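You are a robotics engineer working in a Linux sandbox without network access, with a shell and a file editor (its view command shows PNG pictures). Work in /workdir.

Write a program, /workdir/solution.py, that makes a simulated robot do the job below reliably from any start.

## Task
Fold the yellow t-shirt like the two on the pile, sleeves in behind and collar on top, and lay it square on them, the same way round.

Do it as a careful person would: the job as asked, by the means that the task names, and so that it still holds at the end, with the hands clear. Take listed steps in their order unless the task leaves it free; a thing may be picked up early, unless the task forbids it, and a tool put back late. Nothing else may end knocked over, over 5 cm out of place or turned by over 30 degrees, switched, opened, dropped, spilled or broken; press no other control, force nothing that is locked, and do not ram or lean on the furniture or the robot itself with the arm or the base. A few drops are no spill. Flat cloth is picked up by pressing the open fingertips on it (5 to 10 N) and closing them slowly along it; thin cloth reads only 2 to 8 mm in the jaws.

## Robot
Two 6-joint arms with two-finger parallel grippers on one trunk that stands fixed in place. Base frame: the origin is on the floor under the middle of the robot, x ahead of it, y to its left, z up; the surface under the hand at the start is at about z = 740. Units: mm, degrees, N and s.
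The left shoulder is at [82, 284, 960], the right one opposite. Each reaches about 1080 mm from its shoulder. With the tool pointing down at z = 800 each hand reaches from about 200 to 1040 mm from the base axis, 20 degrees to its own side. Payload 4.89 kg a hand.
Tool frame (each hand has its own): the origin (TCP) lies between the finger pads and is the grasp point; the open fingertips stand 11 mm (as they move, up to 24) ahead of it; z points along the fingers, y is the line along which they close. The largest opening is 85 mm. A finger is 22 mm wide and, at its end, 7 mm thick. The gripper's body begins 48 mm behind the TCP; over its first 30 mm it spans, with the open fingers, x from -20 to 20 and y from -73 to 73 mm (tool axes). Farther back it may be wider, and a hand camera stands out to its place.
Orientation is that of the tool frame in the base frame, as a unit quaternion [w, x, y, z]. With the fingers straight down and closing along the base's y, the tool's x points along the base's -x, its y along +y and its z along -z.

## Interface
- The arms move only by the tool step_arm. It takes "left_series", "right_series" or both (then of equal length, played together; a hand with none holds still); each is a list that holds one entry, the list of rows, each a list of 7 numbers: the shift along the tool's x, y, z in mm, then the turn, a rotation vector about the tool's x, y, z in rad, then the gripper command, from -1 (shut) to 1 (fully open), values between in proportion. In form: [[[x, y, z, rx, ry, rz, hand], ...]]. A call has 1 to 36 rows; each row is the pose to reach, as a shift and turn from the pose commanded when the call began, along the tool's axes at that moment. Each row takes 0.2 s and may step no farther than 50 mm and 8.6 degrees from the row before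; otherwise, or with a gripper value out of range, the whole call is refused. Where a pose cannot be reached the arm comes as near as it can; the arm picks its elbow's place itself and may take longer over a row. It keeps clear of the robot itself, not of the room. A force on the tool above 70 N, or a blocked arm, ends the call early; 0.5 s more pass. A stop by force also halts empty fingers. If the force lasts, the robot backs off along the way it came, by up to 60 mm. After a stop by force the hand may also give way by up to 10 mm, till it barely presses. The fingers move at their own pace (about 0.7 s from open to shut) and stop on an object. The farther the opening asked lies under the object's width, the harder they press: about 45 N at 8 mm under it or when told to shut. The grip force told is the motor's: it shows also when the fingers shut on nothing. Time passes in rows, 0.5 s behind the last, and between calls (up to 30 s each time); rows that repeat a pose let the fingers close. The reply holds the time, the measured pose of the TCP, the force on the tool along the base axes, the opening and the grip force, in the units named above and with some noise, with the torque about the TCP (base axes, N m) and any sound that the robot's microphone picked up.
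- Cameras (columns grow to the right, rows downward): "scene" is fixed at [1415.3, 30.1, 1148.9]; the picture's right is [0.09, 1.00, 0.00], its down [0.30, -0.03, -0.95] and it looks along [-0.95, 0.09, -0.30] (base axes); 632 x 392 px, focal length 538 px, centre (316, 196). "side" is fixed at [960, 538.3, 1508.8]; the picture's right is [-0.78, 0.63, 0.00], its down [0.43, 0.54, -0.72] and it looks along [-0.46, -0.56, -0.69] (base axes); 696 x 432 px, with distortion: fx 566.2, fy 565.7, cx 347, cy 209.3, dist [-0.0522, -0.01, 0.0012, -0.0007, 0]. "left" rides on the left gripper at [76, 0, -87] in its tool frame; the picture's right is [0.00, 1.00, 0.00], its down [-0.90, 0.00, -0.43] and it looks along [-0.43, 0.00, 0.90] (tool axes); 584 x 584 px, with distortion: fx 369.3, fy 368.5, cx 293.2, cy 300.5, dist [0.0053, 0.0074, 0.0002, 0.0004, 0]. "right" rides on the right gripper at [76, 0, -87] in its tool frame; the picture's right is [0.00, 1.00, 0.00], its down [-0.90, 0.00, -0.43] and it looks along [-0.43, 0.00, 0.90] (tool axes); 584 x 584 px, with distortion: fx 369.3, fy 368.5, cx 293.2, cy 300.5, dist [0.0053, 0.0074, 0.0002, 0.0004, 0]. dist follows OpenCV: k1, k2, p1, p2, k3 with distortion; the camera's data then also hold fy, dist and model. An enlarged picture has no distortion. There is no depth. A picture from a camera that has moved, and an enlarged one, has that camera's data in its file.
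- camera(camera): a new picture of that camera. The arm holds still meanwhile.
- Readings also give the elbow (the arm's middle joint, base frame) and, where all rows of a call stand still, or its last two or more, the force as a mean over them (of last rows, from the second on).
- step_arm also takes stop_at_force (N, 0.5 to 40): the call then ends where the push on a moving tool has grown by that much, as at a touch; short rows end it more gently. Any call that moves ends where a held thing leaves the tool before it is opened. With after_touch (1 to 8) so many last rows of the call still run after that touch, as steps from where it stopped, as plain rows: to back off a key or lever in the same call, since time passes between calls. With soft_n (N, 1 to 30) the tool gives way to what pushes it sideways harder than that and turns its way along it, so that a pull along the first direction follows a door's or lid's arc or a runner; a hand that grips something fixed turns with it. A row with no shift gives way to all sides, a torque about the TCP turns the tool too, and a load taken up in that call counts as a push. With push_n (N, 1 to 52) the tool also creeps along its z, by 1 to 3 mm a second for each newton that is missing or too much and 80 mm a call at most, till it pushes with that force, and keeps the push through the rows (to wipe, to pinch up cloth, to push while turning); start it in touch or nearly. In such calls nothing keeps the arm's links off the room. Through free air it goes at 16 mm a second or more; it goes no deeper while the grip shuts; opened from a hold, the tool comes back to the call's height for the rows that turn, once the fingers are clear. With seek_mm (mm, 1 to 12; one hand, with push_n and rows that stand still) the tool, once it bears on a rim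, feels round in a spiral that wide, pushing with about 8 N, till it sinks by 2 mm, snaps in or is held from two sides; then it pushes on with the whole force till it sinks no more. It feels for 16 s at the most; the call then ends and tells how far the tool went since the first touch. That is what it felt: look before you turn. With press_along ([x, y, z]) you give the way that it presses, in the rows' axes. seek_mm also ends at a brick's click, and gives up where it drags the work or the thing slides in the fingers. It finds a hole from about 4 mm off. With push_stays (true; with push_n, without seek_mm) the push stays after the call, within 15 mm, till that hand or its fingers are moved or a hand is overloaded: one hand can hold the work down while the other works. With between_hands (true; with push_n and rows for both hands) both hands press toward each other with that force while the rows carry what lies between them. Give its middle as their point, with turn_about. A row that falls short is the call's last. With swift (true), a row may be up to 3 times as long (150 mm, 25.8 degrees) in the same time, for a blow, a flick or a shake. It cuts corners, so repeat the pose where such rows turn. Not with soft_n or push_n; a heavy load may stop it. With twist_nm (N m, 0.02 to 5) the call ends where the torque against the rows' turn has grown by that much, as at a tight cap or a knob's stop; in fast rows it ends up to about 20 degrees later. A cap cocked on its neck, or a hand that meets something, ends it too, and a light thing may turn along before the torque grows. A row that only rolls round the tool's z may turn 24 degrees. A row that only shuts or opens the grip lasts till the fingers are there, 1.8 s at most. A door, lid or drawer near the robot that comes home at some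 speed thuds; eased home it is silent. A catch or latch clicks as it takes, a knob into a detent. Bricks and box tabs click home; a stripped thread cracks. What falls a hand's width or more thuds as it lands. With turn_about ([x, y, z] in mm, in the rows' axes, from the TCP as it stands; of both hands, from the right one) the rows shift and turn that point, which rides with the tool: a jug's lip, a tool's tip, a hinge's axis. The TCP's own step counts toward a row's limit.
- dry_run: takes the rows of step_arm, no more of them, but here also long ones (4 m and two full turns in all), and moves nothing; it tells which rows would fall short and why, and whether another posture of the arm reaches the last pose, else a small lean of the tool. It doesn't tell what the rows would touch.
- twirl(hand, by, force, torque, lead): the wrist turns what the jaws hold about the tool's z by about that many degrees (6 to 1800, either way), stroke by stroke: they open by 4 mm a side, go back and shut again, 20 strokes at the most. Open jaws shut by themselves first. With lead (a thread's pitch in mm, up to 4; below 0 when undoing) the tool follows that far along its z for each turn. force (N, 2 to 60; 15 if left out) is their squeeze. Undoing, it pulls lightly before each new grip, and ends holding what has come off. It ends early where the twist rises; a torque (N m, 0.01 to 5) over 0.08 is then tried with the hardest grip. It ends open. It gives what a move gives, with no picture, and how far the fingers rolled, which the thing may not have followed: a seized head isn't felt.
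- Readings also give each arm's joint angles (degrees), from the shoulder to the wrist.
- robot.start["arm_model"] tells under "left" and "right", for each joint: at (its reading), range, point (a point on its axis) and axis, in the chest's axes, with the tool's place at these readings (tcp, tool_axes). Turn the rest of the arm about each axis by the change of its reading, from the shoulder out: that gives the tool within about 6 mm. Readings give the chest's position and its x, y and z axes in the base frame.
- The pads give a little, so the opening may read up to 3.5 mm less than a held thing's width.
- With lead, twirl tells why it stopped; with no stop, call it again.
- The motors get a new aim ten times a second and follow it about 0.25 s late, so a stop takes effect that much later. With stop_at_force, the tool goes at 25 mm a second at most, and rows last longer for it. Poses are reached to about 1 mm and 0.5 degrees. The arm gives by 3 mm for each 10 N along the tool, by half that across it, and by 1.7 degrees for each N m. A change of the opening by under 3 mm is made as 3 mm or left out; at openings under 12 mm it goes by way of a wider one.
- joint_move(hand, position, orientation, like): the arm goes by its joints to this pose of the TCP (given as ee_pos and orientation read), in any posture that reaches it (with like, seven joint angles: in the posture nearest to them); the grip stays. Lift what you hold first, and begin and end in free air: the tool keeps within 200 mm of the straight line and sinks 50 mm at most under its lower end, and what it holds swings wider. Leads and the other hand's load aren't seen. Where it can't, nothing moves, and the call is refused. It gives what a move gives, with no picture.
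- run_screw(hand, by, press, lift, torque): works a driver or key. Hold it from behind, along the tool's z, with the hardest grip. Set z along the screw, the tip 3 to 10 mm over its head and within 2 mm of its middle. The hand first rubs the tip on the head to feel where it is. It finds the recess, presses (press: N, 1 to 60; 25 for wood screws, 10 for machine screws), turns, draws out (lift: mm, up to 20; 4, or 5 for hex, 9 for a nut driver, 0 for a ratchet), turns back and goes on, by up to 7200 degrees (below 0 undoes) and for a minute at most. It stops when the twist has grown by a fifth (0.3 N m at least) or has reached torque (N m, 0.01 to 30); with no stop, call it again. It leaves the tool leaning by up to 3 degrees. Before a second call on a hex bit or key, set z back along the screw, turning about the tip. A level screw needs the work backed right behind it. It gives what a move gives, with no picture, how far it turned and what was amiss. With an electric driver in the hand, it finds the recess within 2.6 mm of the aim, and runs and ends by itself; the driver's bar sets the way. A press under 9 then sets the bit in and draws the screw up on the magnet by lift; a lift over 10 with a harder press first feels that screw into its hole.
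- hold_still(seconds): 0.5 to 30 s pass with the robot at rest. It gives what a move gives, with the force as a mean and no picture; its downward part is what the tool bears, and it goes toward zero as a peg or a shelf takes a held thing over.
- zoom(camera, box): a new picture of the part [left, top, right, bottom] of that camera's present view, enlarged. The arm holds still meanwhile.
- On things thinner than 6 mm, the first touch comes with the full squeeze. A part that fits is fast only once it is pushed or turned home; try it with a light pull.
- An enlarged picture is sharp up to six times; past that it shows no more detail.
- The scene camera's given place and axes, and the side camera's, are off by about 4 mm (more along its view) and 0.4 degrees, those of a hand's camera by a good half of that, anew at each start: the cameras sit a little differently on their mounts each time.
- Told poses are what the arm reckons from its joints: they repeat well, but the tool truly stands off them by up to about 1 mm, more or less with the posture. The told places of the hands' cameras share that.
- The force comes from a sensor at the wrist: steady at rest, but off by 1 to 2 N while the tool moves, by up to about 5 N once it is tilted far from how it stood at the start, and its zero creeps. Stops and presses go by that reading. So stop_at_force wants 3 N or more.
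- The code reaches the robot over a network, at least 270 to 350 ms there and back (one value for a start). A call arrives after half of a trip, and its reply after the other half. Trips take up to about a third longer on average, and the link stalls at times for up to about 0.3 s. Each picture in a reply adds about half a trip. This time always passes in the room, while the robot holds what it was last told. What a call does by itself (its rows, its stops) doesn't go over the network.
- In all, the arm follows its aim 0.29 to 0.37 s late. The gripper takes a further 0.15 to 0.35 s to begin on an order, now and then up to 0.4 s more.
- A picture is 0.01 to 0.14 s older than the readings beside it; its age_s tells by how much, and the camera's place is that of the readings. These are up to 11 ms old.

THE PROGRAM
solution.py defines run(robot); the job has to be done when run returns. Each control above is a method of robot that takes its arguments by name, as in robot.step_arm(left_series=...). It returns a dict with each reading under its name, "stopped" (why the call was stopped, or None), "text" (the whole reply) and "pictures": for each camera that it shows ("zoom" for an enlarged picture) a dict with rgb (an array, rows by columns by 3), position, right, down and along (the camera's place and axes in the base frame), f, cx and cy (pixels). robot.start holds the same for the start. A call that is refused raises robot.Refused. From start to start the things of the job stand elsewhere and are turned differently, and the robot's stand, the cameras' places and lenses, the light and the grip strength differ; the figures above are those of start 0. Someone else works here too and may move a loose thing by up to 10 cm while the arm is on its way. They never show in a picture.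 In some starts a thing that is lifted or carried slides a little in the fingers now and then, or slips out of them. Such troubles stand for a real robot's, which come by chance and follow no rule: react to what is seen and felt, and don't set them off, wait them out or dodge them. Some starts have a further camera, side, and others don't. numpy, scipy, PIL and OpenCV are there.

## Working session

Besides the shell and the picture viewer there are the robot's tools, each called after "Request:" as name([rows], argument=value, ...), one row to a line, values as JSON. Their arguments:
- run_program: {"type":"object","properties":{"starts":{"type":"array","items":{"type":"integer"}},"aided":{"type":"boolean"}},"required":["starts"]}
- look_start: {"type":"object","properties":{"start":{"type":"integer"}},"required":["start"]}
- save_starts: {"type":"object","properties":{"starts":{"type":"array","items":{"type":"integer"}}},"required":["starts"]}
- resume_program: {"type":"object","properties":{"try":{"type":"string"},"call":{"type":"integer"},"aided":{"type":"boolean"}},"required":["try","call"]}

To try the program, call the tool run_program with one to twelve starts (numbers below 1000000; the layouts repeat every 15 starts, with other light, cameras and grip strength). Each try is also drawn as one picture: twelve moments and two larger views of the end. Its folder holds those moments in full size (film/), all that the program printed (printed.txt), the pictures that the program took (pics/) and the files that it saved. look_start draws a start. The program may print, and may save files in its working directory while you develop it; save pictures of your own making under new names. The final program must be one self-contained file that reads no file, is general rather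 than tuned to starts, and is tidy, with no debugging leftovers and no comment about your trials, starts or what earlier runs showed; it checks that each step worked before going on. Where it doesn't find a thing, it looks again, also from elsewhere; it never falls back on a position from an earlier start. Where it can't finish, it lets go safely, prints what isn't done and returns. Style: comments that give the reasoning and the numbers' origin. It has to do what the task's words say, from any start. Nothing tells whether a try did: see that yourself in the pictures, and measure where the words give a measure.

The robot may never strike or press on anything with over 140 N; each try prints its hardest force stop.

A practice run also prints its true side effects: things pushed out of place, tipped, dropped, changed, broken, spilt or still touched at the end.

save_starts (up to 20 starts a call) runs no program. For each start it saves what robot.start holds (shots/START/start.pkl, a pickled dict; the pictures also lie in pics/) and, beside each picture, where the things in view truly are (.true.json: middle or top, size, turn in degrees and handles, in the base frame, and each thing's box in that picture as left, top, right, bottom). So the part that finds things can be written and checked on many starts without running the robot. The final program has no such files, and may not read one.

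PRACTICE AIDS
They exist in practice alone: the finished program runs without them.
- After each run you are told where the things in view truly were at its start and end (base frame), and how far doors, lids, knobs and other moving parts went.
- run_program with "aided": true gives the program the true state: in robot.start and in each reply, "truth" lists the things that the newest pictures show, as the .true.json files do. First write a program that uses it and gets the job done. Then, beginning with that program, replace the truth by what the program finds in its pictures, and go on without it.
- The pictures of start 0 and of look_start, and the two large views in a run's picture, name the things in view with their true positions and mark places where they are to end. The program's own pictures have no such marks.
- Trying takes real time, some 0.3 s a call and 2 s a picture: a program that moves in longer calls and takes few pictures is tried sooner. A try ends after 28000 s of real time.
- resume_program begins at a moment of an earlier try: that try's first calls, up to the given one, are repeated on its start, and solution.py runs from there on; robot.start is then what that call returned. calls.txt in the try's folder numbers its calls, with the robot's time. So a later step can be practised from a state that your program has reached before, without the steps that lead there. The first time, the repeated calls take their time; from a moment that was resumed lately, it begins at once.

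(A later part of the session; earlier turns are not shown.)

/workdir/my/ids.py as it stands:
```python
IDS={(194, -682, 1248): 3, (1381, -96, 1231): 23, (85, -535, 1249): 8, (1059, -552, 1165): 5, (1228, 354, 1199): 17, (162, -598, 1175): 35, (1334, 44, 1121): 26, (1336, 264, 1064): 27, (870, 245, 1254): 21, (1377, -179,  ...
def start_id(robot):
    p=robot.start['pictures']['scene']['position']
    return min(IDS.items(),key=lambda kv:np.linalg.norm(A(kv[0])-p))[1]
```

```bash
cd /workdir && wc -l src/*.py && ls my runs | head -80 && cat my/mk.sh
```

```text
  156 src/a_geom.py
  329 src/b_see.py
  312 src/c_move.py
  745 src/d_job.py
 1542 total
my:
core1.py
d1.py
d10.py
d11.py
d12.py
d13.py
d14.py
d15.py
d2.py
d3.py
d4.py
d5.py
d6.py
d7.py
d8.py
d9.py
dev.py
e1.py
e10.py
e11.py
e12.py
e13.py
e14.py
e2.py
e3.py
e4.py
e7.py
e8.py
e9.py
fake.py
fitkin.py
fitkin2.py
fv.py
ids.py
kin.py
lg.py
lib0.py
m_left.png
m_ortho.png
m_right.png
m_scene.png
m_side.png
mk.sh
model.py
montage.py
off.py
off2.py
ortho0.py
osheet.py
pk.py
res.py
res2.py
rs.py
sh.py
sheet.py
src_v1
t1.py
t2.py
t3.py
t4.py
t5.py
t6.py
t7.py
t8.py
t9.py
trace.py
v.png
v2.png
x8.py
zs.py

runs:
002_start0
003_start0
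003_start10
003_start2
005_start0
005_start10
005_start11
#!/bin/bash
cd /workdir; cat src/[a-z]_*.py > solution.py
if [ -n "$1" ]; then cat my/dev.py my/model.py my/res.py my/res2.py my/trace.py >> solution.py; sed 's/A(kv\[0\])/np.array(kv[0])/' my/ids.py >> solution.py; cat my/$1.py >> solution.py; fi
```

```bash
cd /workdir && cat src/a_geom.py src/b_see.py
```

```text
import contextlib
import itertools

import cv2
import numpy as np
from scipy import ndimage, optimize
from scipy.spatial.transform import Rotation

HANDS = ("left", "right")
UP = np.array([0.0, 0.0, 1.0])
TOOL_DOWN = np.diag([-1.0, 1.0, -1.0])       # fingers down, closing along the base's y
CAMERA = np.array([76.0, 0.0, -87.0])        # a hand's camera, in its tool frame
CAMERA_LEAN = 25.6                           # degrees from the tool's z to that camera's axis
WIDE = 85.0                                  # the largest opening
TABLE = 740.0                                # the table top, as the task gives it; it is felt later
# The robot stops the axis of each of these parts so far from an arm's thick links, and from its beam.
ARM_BERTH = {"gripper": 132, "camera": 115, "flange": 168, "wrist": 152}
BEAM_BERTH = {"gripper": 105, "camera": 85, "flange": 110, "wrist": 110}
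MARGIN = 6.0                                 # mm kept from every limit: the arm model's own error


class Mishap(Exception):
    """A step went wrong, but the job can go on from a new look."""


class GiveUp(Exception):
    """The job can't go on; the text says why."""


# ---------------------------------------------------------------- geometry

def vec(*values):
    return np.array(values, float)


def norm(v):
    return np.linalg.norm(v, axis=-1)


def unit(v):
    return v / (norm(v) + 1e-9)


def dot(a, b):
    return (a * b).sum(-1)


def lift(xy, z):
    return vec(xy[0], xy[1], z)


def way(degrees):
    return vec(np.cos(np.radians(degrees)), np.sin(np.radians(degrees)))


def bearing(v):
    return np.degrees(np.arctan2(v[1], v[0]))


def left_of(v):
    return vec(-v[1], v[0])


def wrap(degrees):
    return (degrees + 180) % 360 - 180


def turn(axis, degrees):
    """Rotation matrix about an axis; a stack of them for an array of angles."""
    return Rotation.from_rotvec(np.multiply.outer(np.radians(degrees), axis)).as_matrix()


def tip_ahead(opening):
    """How far the fingertips stand ahead of the TCP. They swing on 57 mm links, from 11 mm
    when open to 24 mm when shut."""
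    return np.sqrt(57.0 ** 2 - (opening / 2 - 6) ** 2) - 32.8


def gap(a0, a1, b0, b1):
    """Distance between the segments a0-a1 and b0-b1 (also for arrays of segments)."""
    da, db, off = a1 - a0, b1 - b0, a0 - b0
    aa, bb, ab = dot(da, da) + 1e-9, dot(db, db) + 1e-9, dot(da, db)
    ao, bo = dot(da, off), dot(db, off)
    s = np.clip((ab * bo - ao * bb) / (aa * bb - ab * ab + 1e-9), 0, 1)
    t = np.clip((ab * s + bo) / bb, 0, 1)
    s = np.clip((ab * t - ao) / aa, 0, 1)
    return norm(off + da * s[..., None] - db * t[..., None])


class Arm:
    """One arm's kinematics in closed form, elbow up, with the lengths of robot.start's model."""

    def __init__(self, model, chest):
        points, axes = np.array(model["point"]), np.array(model["axis"])
        normal = axes[1]
        upper, fore = points[3] - points[1], points[4] - points[3]
        self.base = chest + points[0]
        self.upper = norm(upper - normal * (upper @ normal))
        self.fore = norm(fore - normal * (fore @ normal))
        step = (points[6] - points[5]) @ axes[5]
        wrist = points[5] + axes[5] * step
        self.wrist_link = abs(step)
        self.hand_link = norm(np.array(model["tcp"]) - wrist)
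        self.offset = (wrist - points[0]) @ normal

    def solve(self, pos, rot):
        """The links as (end, end, radius), and the mm to spare before a joint's limit."""
        wrist = pos - self.hand_link * rot[..., 2]
        out = wrist - self.base
        radius = norm(out[..., :2])
        head = np.arctan2(out[..., 1], out[..., 0]) - np.arcsin(np.clip(self.offset / radius, -1, 1))
        ahead = np.stack([np.cos(head), np.sin(head), 0 * head], -1)
        aside = np.cross(UP, ahead)
        link = np.cross(rot[..., 2], aside)
        link /= norm(link)[..., None] + 1e-9
        bend = wrist - self.wrist_link * link
        fore_end = bend - self.offset * aside
        level, up = dot(fore_end - self.base, ahead), (fore_end - self.base)[..., 2]
        span = np.hypot(level, up)
        rise = np.arctan2(up, level) + np.arccos(np.clip(
            (self.upper ** 2 + span ** 2 - self.fore ** 2) / (2 * self.upper * span), -1, 1))
        elbow = self.base + self.upper * (ahead * np.cos(rise)[..., None] + UP * np.sin(rise)[..., None])
        roll = np.degrees(np.arctan2(dot(rot[..., 1], link), -dot(rot[..., 0], link)))
        base, shoulder = self.base + 0 * wrist, self.base + self.offset * aside
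        flange, camera = pos - 130 * rot[..., 2], pos + rot @ CAMERA
        links = {"foot": (base - 162 * UP, base, 80), "shoulder": (base, shoulder, 80),
                 "upper": (shoulder, elbow + self.offset * aside, 80), "fore": (elbow, fore_end, 65),
                 "bend": (fore_end, bend, 55), "wrist": (bend, wrist, 58), "flange": (wrist, flange, 60),
                 "gripper": (flange, pos - 25 * rot[..., 2], 48), "camera": (camera, camera, 30)}
        # Short of a straight elbow, of a wrist over the first axis, of an upper arm leant far
        # back and of the last joint's 175 degrees; a degree counts as 3 mm.
        spare = np.min([self.upper + self.fore - 10 - span, span - 160, radius - 150,
                        3 * (138 - np.degrees(rise)), 3 * (168 - abs(roll))], 0)
        return links, spare

    def spare(self, pos, rot):
        """Mm to spare at this pose; below 0 the arm would stop short of it."""
        links, spare = self.solve(pos, rot)
        # The front edge of the beam that carries both arms.
        beam = [vec(self.base[0] + 60, y, self.base[2] - 192) + 0 * pos for y in (-600, 600)]
        for part, berth in BEAM_BERTH.items():
            spare = np.minimum(spare, gap(*links[part][:2], *beam) - berth)
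        return np.minimum(spare, hand_to_arm(links, links))


def hand_to_arm(hand, arm):
    """Mm to spare between one arm's hand and wrist and the thick links of the same or the other arm."""
    return np.min([gap(*hand[part][:2], *arm[link][:2]) - berth
                   for part, berth in ARM_BERTH.items() for link in ("foot", "shoulder", "upper")], 0)


def between_arms(first, second):
    """Mm to spare between two arms' links."""
    return np.min([gap(a0, a1, b0, b1) - ra - rb for a0, a1, ra in first.values() for b0, b1, rb in second.values()]
                  + [hand_to_arm(first, second) - MARGIN, hand_to_arm(second, first) - MARGIN], 0)


# ---------------------------------------------------------------- pictures

def project(picture, points):
    """Pixel column and row of points in the base frame; far off the picture if out of view."""
    ray = points - picture["position"]
    depth = ray @ picture["along"]
    x, y = ray @ picture["right"] / np.maximum(depth, 1), ray @ picture["down"] / np.maximum(depth, 1)
    r2 = x * x + y * y
    if picture.get("dist") is not None:
        k1, k2, p1, p2, k3 = picture["dist"]
        gain = 1 + r2 * (k1 + r2 * (k2 + r2 * k3))
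        x, y = (x * gain + 2 * p1 * x * y + p2 * (r2 + 2 * x * x),
                y * gain + p1 * (r2 + 2 * y * y) + 2 * p2 * x * y)
    column = np.where((depth < 1) | (r2 > 1.6), -1e4, picture["cx"] + picture["f"] * x)
    return column, picture["cy"] + picture.get("fy", picture["f"]) * y


def disc(radius):
    size = 2 * int(round(radius)) + 1
    return cv2.getStructuringElement(cv2.MORPH_ELLIPSE, (size, size))


def morph(mask, operation, radius):
    return cv2.morphologyEx(mask.astype(np.uint8), operation, disc(radius)) > 0


def largest(mask):
    labels, count = ndimage.label(mask)
    return labels == 1 + np.argmax(np.bincount(labels.ravel())[1:]) if count else mask


def is_yellow(rgb):
    """Yellow has much more of both red and green than of blue. Grey things in warm light come up
    to 25 levels; glare leaves the shirt only 45, but is brighter than they are."""
    warm = np.minimum(rgb[..., 0], rgb[..., 1])
    least = np.interp(warm, (0, 120, 215, 245), (5, 36, 40, 28))
    return (warm - rgb[..., 2] > least) & (rgb[..., 0] > 0.93 * rgb[..., 1])


def is_red(rgb):
    """Red, with green and blue about level: that leaves out wood and the shirt's orange print."""
    red, green, blue = np.moveaxis(rgb, -1, 0)
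    return (red > 1.3 * np.maximum(green, blue) + 10) & (green - blue < 0.17 * red)


def greenness(rgb):
    """Levels of green over a mix of red and blue that a warm or cold cast leaves alone: 20 to 40
    on the table, also in glare, and under 8 on a grey floor."""
    return rgb[..., 1] - 0.6 * rgb[..., 0] - 0.4 * rgb[..., 2]


class Grid:
    """A level raster, seen from above with the base's x up and its y to the left."""

    def __init__(self, centre, half, cell):
        self.cell = cell
        self.corner = np.asarray(centre[:2]) + half
        self.shape = tuple(np.ceil(2 * (half + np.zeros(2)) / cell).astype(int))
        self.xy = self.place(np.stack(np.indices(self.shape), -1))

    def place(self, cells):
        return self.corner - np.asarray(cells) * self.cell

    def read(self, raster, xy, outside=0.0):
        cells = (self.corner - np.asarray(xy)) / self.cell
        values = ndimage.map_coordinates(raster, cells.reshape(-1, 2).T, output=float, order=1, cval=outside)
        return values.reshape(cells.shape[:-1])

    def view(self, picture, z):
        """The picture thrown on this raster at height z, and where it shows that level."""
        column, row = project(picture, np.dstack([self.xy, np.full(self.shape, z)]))
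        maps = column.astype(np.float32), row.astype(np.float32)
        rgb = cv2.remap(picture["rgb"].astype(np.float32), *maps, cv2.INTER_LINEAR)
        return rgb, cv2.remap(picture["clear"], *maps, cv2.INTER_NEAREST) > 0

    def depth(self, mask):
        """Signed distance to the mask's edge in mm, above 0 inside."""
        inside = cv2.distanceTransform(np.pad(mask, 1).astype(np.uint8), cv2.DIST_L2, 5)[1:-1, 1:-1]
        outside = cv2.distanceTransform((~mask).astype(np.uint8), cv2.DIST_L2, 5)
        return self.cell * np.where(mask, inside - 0.5, 0.5 - outside)

    def outline(self, mask, step=2.0):
        """The mask's outer edge, anticlockwise from above, as points `step` mm apart."""
        found = cv2.findContours(mask.astype(np.uint8), cv2.RETR_EXTERNAL, cv2.CHAIN_APPROX_NONE)[0]
        line = self.place(max(found, key=len)[:, 0, ::-1])
        line = ndimage.gaussian_filter1d(line, 1.2, axis=0, mode="wrap")
        if np.sum(line[:, 0] * np.roll(line[:, 1], -1) - line[:, 1] * np.roll(line[:, 0], -1)) < 0:
            line = line[::-1]
        line = np.vstack([line, line[:1]])
        run = np.r_[0, np.cumsum(norm(np.diff(line, axis=0)))]
        return np.stack([np.interp(np.arange(0, run[-1], step), run, line[:, k]) for k in (0, 1)], 1)


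def clear_of_robot(picture, pos, rot, opening, other_links):
    """The pixels of a hand's picture that neither its own fingers nor the other arm cover."""
    clear = np.ones(picture["rgb"].shape[:2], np.uint8)
    half = opening / 2

    def blank(points):
        column, row = project({**picture, "dist": None}, points)
        pixels = np.stack([column, row], 1)[column > -9e3]
        if len(pixels) > 2:
            cv2.fillConvexPoly(clear, cv2.convexHull(pixels.astype(np.int32)), 0)

    # Each finger's pad and its links, and the palm, as boxes in the tool frame with 3 mm to spare.
    boxes = [((-22, 22), (-40, 40), (-75, -44))]
    for side in (-1, 1):
        boxes.append(((-14, 14), (side * (half - 3), side * (half + 13)), (-30, tip_ahead(opening) + 3)))
        boxes.append(((-17, 19), (side * (half - 12), side * (half + 34)), (-60, tip_ahead(opening) - 36)))
    for box in boxes:
        blank(pos + np.array(list(itertools.product(*box))) @ rot.T)
    ball = np.array([unit(vec(*v)) for v in itertools.product((-1, 0, 1), repeat=3)])
    for start, end, radius in other_links.values():
        for first, second in itertools.pairwise(np.linspace(start, end, 6)):
            blank(np.vstack([first + ball * (radius + 25), second + ball * (radius + 25)]))
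    return clear


def fit_line(points):
    """A point on the best line, its way (first point to last) and the points' RMS distance."""
    middle = points.mean(0)
    along = np.linalg.svd(points - middle, full_matrices=False)[2][0]
    along = along * np.sign(along @ (points[-1] - points[0]) + 1e-9)
    return middle, along, float(np.std((points - middle) @ left_of(along)))


class Frame:
    """A garment's own axes: u across it to the left, v along it towards the collar."""

    def __init__(self, origin, axis):
        self.origin, self.axis, self.across = np.asarray(origin, float), unit(axis), left_of(unit(axis))

    def at(self, u, v):
        return self.origin + np.multiply.outer(u, self.across) + np.multiply.outer(v, self.axis)

    def own(self, xy):
        return (xy - self.origin) @ self.across, (xy - self.origin) @ self.axis


class Grip:
    """A place to pinch: the fingers come down around xy and close along `across`, while their
    middle moves by `shift` that way."""

    def __init__(self, xy, across, opening, shift=0.0, merit=0.0):
        self.xy, self.across, self.opening, self.shift, self.merit = xy, unit(across), opening, shift, merit
        self.end = xy + shift * self.across

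    def reversed(self):
        """The same grip with the fingers' places swapped."""
        return Grip(self.xy, -self.across, self.opening, -self.shift, self.merit)

    def fingers(self):
        return self.xy + np.outer((-1, 1), self.across) * (self.opening / 2 + 4)


def edge_grip(edge, inward, bite, outside=12.0):
    """One finger pins the cloth `bite` mm inside its edge and stays there, so that nothing is
    dragged; the other comes along the table from outside and turns the edge up against it."""
    opening = bite + outside
    return Grip(edge + (bite - opening / 2) * inward, inward, opening, shift=opening / 2)


class Cloth:
    """The yellow shirt's outline at height z: what no picture shows to be anything else."""

    def __init__(self, grid, pictures, z):
        views = [grid.view(picture, z) for picture in pictures]
        self.grid, self.picture, (self.rgb, seen) = grid, pictures[0], views[0]
        yellow = np.all([is_yellow(rgb) | ~shown for rgb, shown in views], 0) & seen
        self.mask = ndimage.binary_fill_holes(largest(morph(yellow, cv2.MORPH_OPEN, 1)))
        self.area = self.mask.sum() * grid.cell ** 2
        # Even a tight heap covers a hand's breadth squared.
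        self.found = self.area > 100 ** 2
        if self.found:
            self.centre = grid.xy[self.mask].mean(0)
            self.edge = grid.outline(self.mask)
            self.depth = grid.depth(self.mask)
            rim = morph(self.mask, cv2.MORPH_DILATE, 2) & ~self.mask
            self.whole = (rim & ~seen).sum() < 10 and not (self.mask[[0, -1]].any() or self.mask[:, [0, -1]].any())

    def inside(self, xy):
        return self.grid.read(self.depth, xy, -99.0)

    def stretch(self, start, end):
        """The outline between two of its point numbers, going anticlockwise."""
        return self.edge[np.arange(start, start + (end - start) % len(self.edge) + 1) % len(self.edge)]

    def corners(self, arm=36.0, sharper=128.0):
        """Point numbers of the outline's outward corners, as measured over `arm` mm to each side."""
        steps = int(arm / 2)
        before, after = self.edge - np.roll(self.edge, steps, 0), np.roll(self.edge, -steps, 0) - self.edge
        bend = np.degrees(np.arctan2(before[:, 0] * after[:, 1] - before[:, 1] * after[:, 0], dot(before, after)))
        peak = bend == ndimage.maximum_filter1d(bend, 2 * steps + 1, mode="wrap")
        return np.flatnonzero(peak & (bend > 180 - sharper))

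    def ends(self, usable):
        """Grips on the parts that stick out, with more merit the narrower they are. Each is as near
        its part's tip as is `usable`, for the tip may hang over the table's edge."""
        before, after = np.roll(self.edge, 33, 0), np.roll(self.edge, -33, 0)
        out = self.edge - (before + after) / 2
        convex = out[:, 0] * (after - before)[:, 1] > out[:, 1] * (after - before)[:, 0]
        # 66 mm along the outline to each side: 0 on a straight edge, 0.3 at a square corner and
        # 0.6 at the end of a sleeve.
        narrow = ndimage.gaussian_filter1d(np.where(convex, 1 - norm(after - before) / 132, 0), 2, mode="wrap")
        grips = []
        for k in np.flatnonzero((narrow == ndimage.maximum_filter1d(narrow, 41, mode="wrap")) & (narrow > 0.08)):
            for depth, twist in itertools.product((22, 32, 42, 54, 66), (90, 65, 115)):
                xy, across = self.edge[k] - depth * unit(out[k]), way(bearing(-out[k]) + twist)
                # Where the cloth goes on, it may be another part's: that finger stays close.
                runs = vec(self.run(xy, across), self.run(xy, -across))
                to_left, to_right = np.where(runs < 30, runs, 16)
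                grip = Grip(xy + across * (to_left - to_right) / 2, across,
                            max(to_left + to_right + 16, 48), merit=narrow[k])
                if usable(grip):
                    grips.append(grip)
                    break
        return grips

    def run(self, start, direction):
        """How far the cloth goes on unbroken from a point along a direction."""
        return float(np.argmin(self.inside(start + np.outer(np.arange(600.0), direction)) > 0))

    def reach(self, start, direction):
        """How far the cloth goes from a point along a direction; 0 if there is none that way."""
        run = np.arange(0, 600.0)
        on = np.flatnonzero(self.inside(start + np.outer(run, direction)) > 0)
        return float(run[on[-1]]) if len(on) else 0.0

    def sides(self, frame, heights):
        """How far the cloth reaches from a frame's axis at these v: to the left, and to the right."""
        return np.array([[self.reach(frame.at(0, v), side * frame.across) for v in heights] for side in (1, -1)])

    def follow(self, frame, u, v):
        """The frame moved so that its points (u, v) lie on this outline, and the mean mm left."""
        def moved(change):
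            return Frame(frame.origin + change[:2], way(bearing(frame.axis) + change[2]))

        fits = [optimize.least_squares(lambda change: self.inside(moved(change).at(u, v)), (x, y, 0.0),
                                       loss="soft_l1", f_scale=2, x_scale=(4, 4, 1))
                for x, y in itertools.product((0.1, -70, 70), repeat=2)]
        best = min(fits, key=lambda fit: abs(fit.fun).mean() + 0.01 * norm(fit.x))
        return moved(best.x), abs(best.fun).mean()

    def oblong(self, axis):
        """The frame in the middle of a folded shirt, square to its sides, and its width and length."""
        frame = Frame(self.centre, axis)
        for _ in range(2):
            heights = np.linspace(-0.36, 0.3, 12) * np.ptp(frame.own(self.edge)[1])
            left, right = self.sides(frame, heights)
            middle, along, _ = fit_line(frame.at((left - right) / 2, heights))
            frame = Frame(middle, along)
        fold = -np.median([self.run(frame.at(u, 0), -frame.axis) for u in range(-60, 61, 30)])
        end = frame.own(self.edge)[1].max()
        return Frame(frame.at(0, (fold + end) / 2), frame.axis), np.median(left + right), end - fold

    def shows_print(self, xy):
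        """Whether the front's print, an orange disc 40 mm wide, shows within 50 mm of xy. It has
        far less green than the cloth all round it, but as much red, which a shadow has not."""
        red, green = self.rgb[..., 0], self.rgb[..., 1]
        near = (norm(self.grid.xy - xy) < 50) & (self.depth > 25)

        def spot_and_ring(values):
            spot = cv2.GaussianBlur(values, (0, 0), 6 / self.grid.cell)
            steps = [34 / self.grid.cell * way(angle) for angle in range(0, 360, 45)]
            return spot, np.array([ndimage.shift(spot, step, order=0, mode="nearest") for step in steps])

        share, shares = spot_and_ring(green / (red + 1))
        light, lights = spot_and_ring(red)
        return bool((near & (share < np.sort(shares, 0)[1] - 0.06) & (light > 0.9 * np.median(lights, 0))).any())


class Hem:
    """A straight edge between two square corners, with the side seams that run up from them."""

    def __init__(self, cloth, start, end):
        edge = cloth.stretch(start, end)
        self.line = fit_line(edge[8:-8])
        # The outline runs anticlockwise: down the left seam, along the hem and up the right seam.
        self.seams = {1: fit_line(cloth.stretch(start - 75, start - 10)[::-1]),
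                      -1: fit_line(cloth.stretch(end + 10, end + 75))}
        self.corner = {1: edge[0], -1: edge[-1]}
        axis = unit(self.seams[1][1] + self.seams[-1][1])
        self.frame = Frame((edge[0] + edge[-1]) / 2, axis)
        self.width = (self.seams[1][0] - self.seams[-1][0]) @ self.frame.across
        splay = abs(wrap(bearing(self.seams[1][1]) - bearing(self.seams[-1][1])))
        skew = abs(wrap(bearing(axis) - bearing(left_of(self.line[1]))))
        crooked = self.line[2] + self.seams[1][2] + self.seams[-1][2]
        # About 1 for a shirt that lies open, and over 3 for the chance edges of a heap.
        self.fault = splay / 15 + skew / 15 + crooked / 7


def find_hem(cloth, least, most):
    """The pair of corners between `least` and `most` mm apart that looks most like a hem, if any does."""
    hems = []
    for start, end in itertools.permutations(cloth.corners(), 2):
        chord = norm(cloth.edge[start] - cloth.edge[end])
        if least < chord < most and 2 * len(cloth.stretch(start, end)) < 1.25 * chord:
            hems.append(Hem(cloth, start, end))
    return min((hem for hem in hems if hem.fault < 2.6), key=lambda hem: hem.fault, default=None)


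class Pile:
    """The top shirt of the pile: its middle, its size and the way to its collar."""

    def __init__(self, grid, picture, top):
        rgb, seen = grid.view(picture, top - 6)      # its rounded rim makes the outline
        mask = ndimage.binary_fill_holes(largest(morph(is_red(rgb) & seen, cv2.MORPH_OPEN, 2)))
        self.found = mask.sum() * grid.cell ** 2 > 120 ** 2
        if not self.found:
            return
        self.top = top
        self.whole = not (morph(mask, cv2.MORPH_DILATE, 3) & ~seen).any()
        middle, size, angle = cv2.minAreaRect(grid.outline(mask).astype(np.float32))
        self.width, self.length = sorted(size)
        frame = Frame(middle, way(angle + (0 if size[0] > size[1] else 90)))
        # The neckband's seams are the only dark lines well inside the outline.
        light = rgb.sum(-1)
        lines = np.clip(cv2.GaussianBlur(light, (0, 0), 8 / grid.cell) - cv2.GaussianBlur(light, (0, 0), 1), 4, None)
        u, v = frame.own(grid.xy)
        band = (grid.depth(mask) > 10) & (abs(u) < self.width / 3) & (abs(v) > self.length / 5)
        self.contrast = lines[band & (v > 0)].mean() / lines[band & (v < 0)].mean()
        self.frame = Frame(middle, frame.axis * (1 if self.contrast > 1 else -1))

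    def distance(self, xy):
        """Mm outside the pile; the shirt underneath may stand out by 12."""
        u, v = self.frame.own(xy)
        du, dv = abs(u) - self.width / 2 - 12, abs(v) - self.length / 2 - 12
        return np.hypot(np.maximum(du, 0), np.maximum(dv, 0)) + np.minimum(np.maximum(du, dv), 0)
```

```bash
cd /workdir && cat src/c_move.py
```

```text
# ---------------------------------------------------------------- moving

# A pose is seven numbers: the point of the shut fingertips, the yaw (at 0 the fingers close along
# y and the camera is behind them), the way in which the fingers lean from straight down (x and y,
# in degrees) and the opening.
XY, TIP, Z, YAW, LEAN, OPENING = slice(0, 2), slice(0, 3), 2, 3, slice(4, 6), 6
SHUT_TIP = tip_ahead(12.0)
STRIDE, SWING = 48.0, 8.2                    # mm and degrees a row, just inside the robot's limits
EXTRA_LEANS = np.array(sorted(np.arange(-60, 80, 1.5), key=abs))


def pose(xy, z, yaw, opening, lean=(0, 0)):
    return np.r_[xy[:2], z, yaw, lean, opening].astype(float)


def altered(base, xy=None, z=None, yaw=None, lean=None, opening=None):
    new = base.copy()
    for part, value in ((XY, xy), (Z, z), (YAW, yaw), (LEAN, lean), (OPENING, opening)):
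        if value is not None:
            new[part] = value
    return new


def tilt(lean):
    return Rotation.from_rotvec(np.radians(lean) @ np.array([[0, -1, 0], [1, 0, 0]])).as_matrix()


def tool(poses):
    """The TCP and the tool's axes for a pose, or for an array of poses."""
    rot = tilt(poses[..., LEAN]) @ turn(UP, poses[..., YAW]) @ TOOL_DOWN
    return poses[..., TIP] - SHUT_TIP * rot[..., 2], rot


def other(hand):
    return HANDS[hand == HANDS[0]]


class Hands:
    """Plans and plays the rows of both arms, and keeps the poses that were last commanded."""

    def __init__(self, robot):
        self.robot, self.read = robot, robot.start
        chest = np.array(robot.start["chest position"])
        self.arm = {hand: Arm(robot.start["arm_model"][hand], chest) for hand in HANDS}
        self.at = {hand: pose((0, 0), 0, 0, self.width(hand)) for hand in HANDS}
        self.ground = lambda xy: TABLE
        self.reserve = 0.0
        self.adopt(HANDS)

    @contextlib.contextmanager
    def keeping(self, reserve):
        """Plan with so many mm in reserve: for later steps, as things never lie quite as foreseen."""
        self.reserve, before = reserve, self.reserve
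        try:
            yield
        finally:
            self.reserve = before

    def width(self, hand):
        return self.read[hand + "_grip_width"]

    def force(self, hand):
        return np.array(self.read[hand + "_contact_force"])

    def holds(self, hand):
        """Shut fingers read 0 when empty, and about 2 mm on the least bit of cloth."""
        return self.at[hand][OPENING] == 0 and self.width(hand) > 0.7

    def measured(self, hand):
        rot = Rotation.from_quat(np.roll(self.read[hand + "_orientation"], -1)).as_matrix()
        lean = unit(rot[:2, 2]) * np.degrees(np.arccos(np.clip(-rot[2, 2], -1, 1)))
        tip = self.read[hand + "_ee_pos"] + SHUT_TIP * rot[:, 2]
        before = self.at[hand]
        yaw = before[YAW] + wrap(bearing(-(tilt(lean).T @ rot)[:, 0]) - before[YAW])
        return pose(tip, tip[2], yaw, before[OPENING], lean)

    def adopt(self, hands):
        for hand in hands:
            self.at[hand] = self.measured(hand)

    def settle(self):
        """At rest in free air the readings tell the commanded poses exactly."""
        self.read = self.robot.hold_still(seconds=0.5)
        self.adopt(HANDS)

    def links(self, hand, poses):
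        return self.arm[hand].solve(*tool(poses))[0]

    def yaw_for(self, hand, xy, yaw):
        """The same yaw, counted from the middle of the wrist's range at that place."""
        middle = bearing(xy - self.arm[hand].base[:2])
        return middle + wrap(yaw - middle)

    def can(self, hand, poses):
        """Whether the arm reaches these poses with the camera, palm and wrist off the ground."""
        pos, rot = tool(poses)
        good = self.arm[hand].spare(pos, rot) > MARGIN + self.reserve
        for point, radius in ((CAMERA, 36), (vec(0, 45, -60), 30), (vec(0, -45, -60), 30), (vec(0, 0, -150), 65)):
            place = pos + rot @ point
            good &= place[..., 2] - radius > self.ground(place[..., :2])
        return good

    def within_reach(self, hand, poses):
        """The poses, leant no more than needed. Pointing the fingers away from the arm's base
        adds up to 150 mm of reach; pointing them at it keeps the wrist off the arm itself."""
        poses = np.array(poses)
        for k in np.flatnonzero(~self.can(hand, poses)):
            trials = np.tile(poses[k], (len(EXTRA_LEANS), 1))
            trials[:, LEAN] += np.outer(EXTRA_LEANS, unit(poses[k, XY] - self.arm[hand].base[:2]))
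            good = self.can(hand, trials) & (norm(trials[:, LEAN]) < 75)
            if not good.any():
                return None
            poses[k] = trials[good.argmax()]
        return poses

    def fit(self, ways):
        """A quick test: whether both hands can be at their waypoints, pair by pair."""
        poses = [self.within_reach(hand, ways[hand]) for hand in HANDS]
        return (all(line is not None for line in poses)
                and between_arms(*map(self.links, HANDS, poses)).min() > self.reserve / 2)

    def rows(self, ways, stride=STRIDE):
        """Rows that take the hands through their waypoints in step, or None if they can't."""
        ways = {hand: self.within_reach(hand, way_) for hand, way_ in ways.items()}
        if any(way_ is None for way_ in ways.values()):
            return None
        rows = {hand: [self.at[hand]] for hand in ways}
        for goals in zip(*ways.values(), strict=True):
            count = 1
            while True:
                legs, longest = {}, 0
                for hand, goal in zip(ways, goals):
                    legs[hand] = self.within_reach(hand, np.linspace(rows[hand][-1], goal, count + 1)[1:])
                    if legs[hand] is None or count > 200:
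                        return None
                    legs[hand][:, OPENING] = goal[OPENING]
                    pos, rot = tool(np.vstack([rows[hand][-1], legs[hand]]))
                    swing = Rotation.from_matrix(rot[:-1].transpose(0, 2, 1) @ rot[1:]).magnitude()
                    longest = max(longest, norm(np.diff(pos, axis=0)).max() / stride, np.degrees(swing).max() / SWING)
                if longest <= 1:
                    break
                count = max(count + 1, int(count * min(longest, 3 if count > 1 else 99)))
            for hand in ways:
                rows[hand] += list(legs[hand])
        rows = {hand: np.array(line) for hand, line in rows.items()}
        if len(rows) == 2:
            clearance = between_arms(*(self.links(hand, rows[hand]) for hand in rows))
            # Arms that stand too near each other may still move apart.
            if clearance.min() < min(0, clearance[0] - 1):
                return None
        return {hand: line[1:] for hand, line in rows.items()}

    def move(self, ways, stride=STRIDE, **options):
        """Play waypoints. True if a stop that the options ask for came; any other is a Mishap."""
        rows = self.rows(ways, stride)
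        if rows is None:
            raise Mishap("a pose is out of reach")
        if len(rows) == 1:
            self.make_way(*rows, self.links(*rows, *rows.values()))
        held = [hand for hand in HANDS if self.holds(hand)]
        for first in range(0, len(next(iter(rows.values()))), 36):
            series = {}
            for hand in rows:
                part = rows[hand][first:first + 36]
                (pos0, rot0), (pos, rot) = tool(self.at[hand]), tool(part)
                series[hand + "_series"] = [np.column_stack([
                    (pos - pos0) @ rot0, Rotation.from_matrix(rot0.T @ rot).as_rotvec(),
                    np.clip(2 * part[:, OPENING] / WIDE - 1, -1, 1)]).tolist()]
                self.at[hand] = part[-1].copy()
            try:
                self.read = self.robot.step_arm(**series, **options)
            except self.robot.Refused as refusal:
                # A call that was broken off may have been played in part.
                self.read = {**self.robot.hold_still(seconds=0.5), "stopped": str(refusal)}
            # The arm is up to 4 mm from its aim as a fast call ends, and gives 0.3 mm a newton.
            short = any(norm(self.measured(hand)[TIP] - self.at[hand][TIP]) > 9 + 0.4 * norm(self.force(hand))
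                        for hand in rows)
            if self.read["stopped"] or short:
                self.adopt(rows)
                for hand in rows:
                    self.at[hand][OPENING] = self.width(hand) if self.width(hand) > 16 else 0
                if "stop_at_force" in options and self.read["stopped"] and all(map(self.holds, held)):
                    return True
                raise Mishap(self.read["stopped"] or "an arm fell short")
        if any(self.at[hand][OPENING] == 0 and not self.holds(hand) for hand in held):
            raise Mishap("the cloth slipped out")
        return False

    def way_out(self, hand, links):
        """Where the other hand has to be, to be clear of these links of this hand's arm: no farther
        out than it must go. None if there is no such place."""
        idle = other(hand)
        now, base = self.at[idle], self.arm[idle].base
        if between_arms(links, self.links(idle, now)).min() > 25:
            return now
        rests = [pose((x, base[1] + np.sign(base[1]) * y), max(now[Z], TABLE + 380), 0, now[OPENING])
                 for y in (-200, -80, 40, 160, 280) for x in (420, 560)]
        room = [min(between_arms(links, self.links(idle, rest)).min(), 60) for rest in rests]
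        return next((rests[k] for k in np.argsort(-np.array(room), kind="stable")
                     if room[k] > 5 and self.rows({idle: [rests[k]], hand: [self.at[hand]]})), None)

    def make_way(self, hand, links):
        rest = self.way_out(hand, links)
        if rest is None:
            raise Mishap("the arms are in each other's way")
        if rest is not self.at[other(hand)]:
            self.move({other(hand): [rest], hand: [self.at[hand]]})

    def strain(self, hand, waypoints):
        """A measure of how ill these waypoints suit a hand: the rows that they take, and the
        degrees of lean that its reach adds to them. Infinite if it can't go through them."""
        rows = self.rows({hand: waypoints})
        if rows is None or self.way_out(hand, self.links(hand, rows[hand])) is None:
            return np.inf
        added = self.within_reach(hand, waypoints)[:, LEAN] - np.array(waypoints)[:, LEAN]
        return len(rows[hand]) + norm(added).max() + norm(waypoints[0][LEAN])

    def picture(self, hand):
        picture = dict(self.robot.camera(camera=hand)["pictures"][hand])
        picture["clear"] = clear_of_robot(picture, *tool(self.at[hand]), self.width(hand),
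                                          self.links(other(hand), self.at[other(hand)]))
        return picture

    def viewpoint(self, hand, target, eye):
        """The pose with the camera at `eye`. The fingers hide one side of its picture, so the
        target goes 11 degrees to the other side, in the middle of what is left."""
        slant = target[:2] - eye[:2]
        lean = unit(slant) * np.degrees(np.arctan2(norm(slant), eye[2] - target[2]))
        poses = np.array([pose((0, 0), 0, yaw, WIDE, lean - (CAMERA_LEAN - 11) * way(yaw))
                          for yaw in (0, bearing(eye[:2] - self.arm[hand].base[:2]))])
        pos, rot = tool(poses)
        poses[:, TIP] = eye - pos - rot @ CAMERA
        return next(iter(poses[self.can(hand, poses)]), None)

    def look(self, target, height, aside=(0, 0), hands=HANDS):
        """A picture of the target from `height` above it, as straight down as an arm can take it."""
        for back, hand in itertools.product((0, 50, -50, 100, -100, 160, 230, 300, 400), hands):
            eye = target + lift(aside + back * unit(self.arm[hand].base[:2] - target[:2]), height)
            goal = self.viewpoint(hand, target, eye)
            if goal is not None and self.strain(hand, [goal]) < np.inf:
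                links = {**self.links(hand, goal), "sight": (target, eye - 200 * UP, 0.33 * height)}
                if self.way_out(hand, links) is not None:
                    self.make_way(hand, links)
                self.move({hand: [goal]})
                self.settle()
                return self.picture(hand)
        raise Mishap("no arm can look there")

    def feel(self, hand, xy, about):
        """The height of what lies under xy, felt with the open fingers, which give the most."""
        above = about + 30
        start = self.pinch_pose(hand, xy, above, 0, WIDE)
        if start is None:
            return None
        self.move({hand: [altered(start, z=start[Z] + 80), start]})
        touched = self.move({hand: [altered(start, z=start[Z] - 55)]}, stop_at_force=3)
        end = self.at[hand]
        height = above + end[Z] - start[Z] - 0.3 * self.force(hand)[2]
        self.move({hand: [altered(end, z=end[Z] + 120)]})
        return height if touched else None

    def pinch_pose(self, hand, xy, level, yaw, opening, lean=0):
        """The pose with both open fingertips on `level`, leant beyond `lean` by as little as the
        arm needs, and if possible only about the line between them."""
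        yaw = self.yaw_for(hand, xy, yaw)
        leans = sorted(itertools.product(np.arange(-38, 39, 2), (0, -3, 3, -6, 6)),
                       key=lambda pair: abs(pair[0]) + 6 * abs(pair[1]))
        poses = np.array([pose(xy, level, yaw, opening, lean + a * way(yaw) + b * way(yaw + 90)) for a, b in leans])
        poses = self.on_tips(poses, opening)
        raised = poses + pose((0, 0), 40, 0, 0)
        return next(iter(poses[self.can(hand, poses) & self.can(hand, raised)]), None)

    @staticmethod
    def on_tips(poses, opening):
        """Shift poses so that it is the lowest corner of the opened fingers that has their height."""
        poses, rot = poses.copy(), tool(poses)[1]
        poses[..., TIP] += (SHUT_TIP - tip_ahead(max(opening, 12))) * rot[..., 2]
        poses[..., Z] += 11 * abs(rot[..., 2, 0]) + opening / 2 * abs(rot[..., 2, 1])
        poses[..., OPENING] = opening
        return poses

    def pinch_way(self, hand, grip, level, flip, lean=0):
        """Waypoints that come down open and close along the ground in seven steps, following the
        fingertips' arc; None if out of reach. `flip` turns the hand round, by 0 or 180 degrees."""
        down = self.pinch_pose(hand, grip.xy, level, bearing(grip.across) - 90 + flip, grip.opening, lean)
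        if down is None:
            return None
        waypoints = [altered(down, z=down[Z] + rise) for rise in (100, 42, 14, 0, -0.1)]
        orders = [*np.linspace(grip.opening, 6, 8)[1:], 0, 0, 0]
        # The fingers begin about a row after the arm, which therefore goes by the order before.
        # It keeps creeping, for a row that only shuts would wait until the fingers met.
        for k, (order, opening) in enumerate(zip(orders, [grip.opening, *np.maximum(orders, 6)])):
            xy = grip.xy + grip.shift * (1 - opening / grip.opening) * grip.across
            waypoints.append(altered(self.on_tips(altered(down, xy=xy, z=level + 0.05 * k), opening), opening=order))
        return waypoints

    def pinch(self, ways):
        try:
            self.move(ways)
        except Mishap:
            # A stop that comes as the fingers meet does no harm.
            if any(self.at[hand][Z] > way_[-1][Z] + 25 for hand, way_ in ways.items()):
                raise
        if not all(map(self.holds, ways)):
            raise Mishap("a pinch missed the cloth")

    def let_go(self, hand):
        free = altered(self.at[hand], z=self.at[hand][Z] + 8, opening=36)
        self.move({hand: [altered(free, opening=self.at[hand][OPENING]), free,
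                          altered(free, z=max(free[Z], TABLE + 150))]})
```

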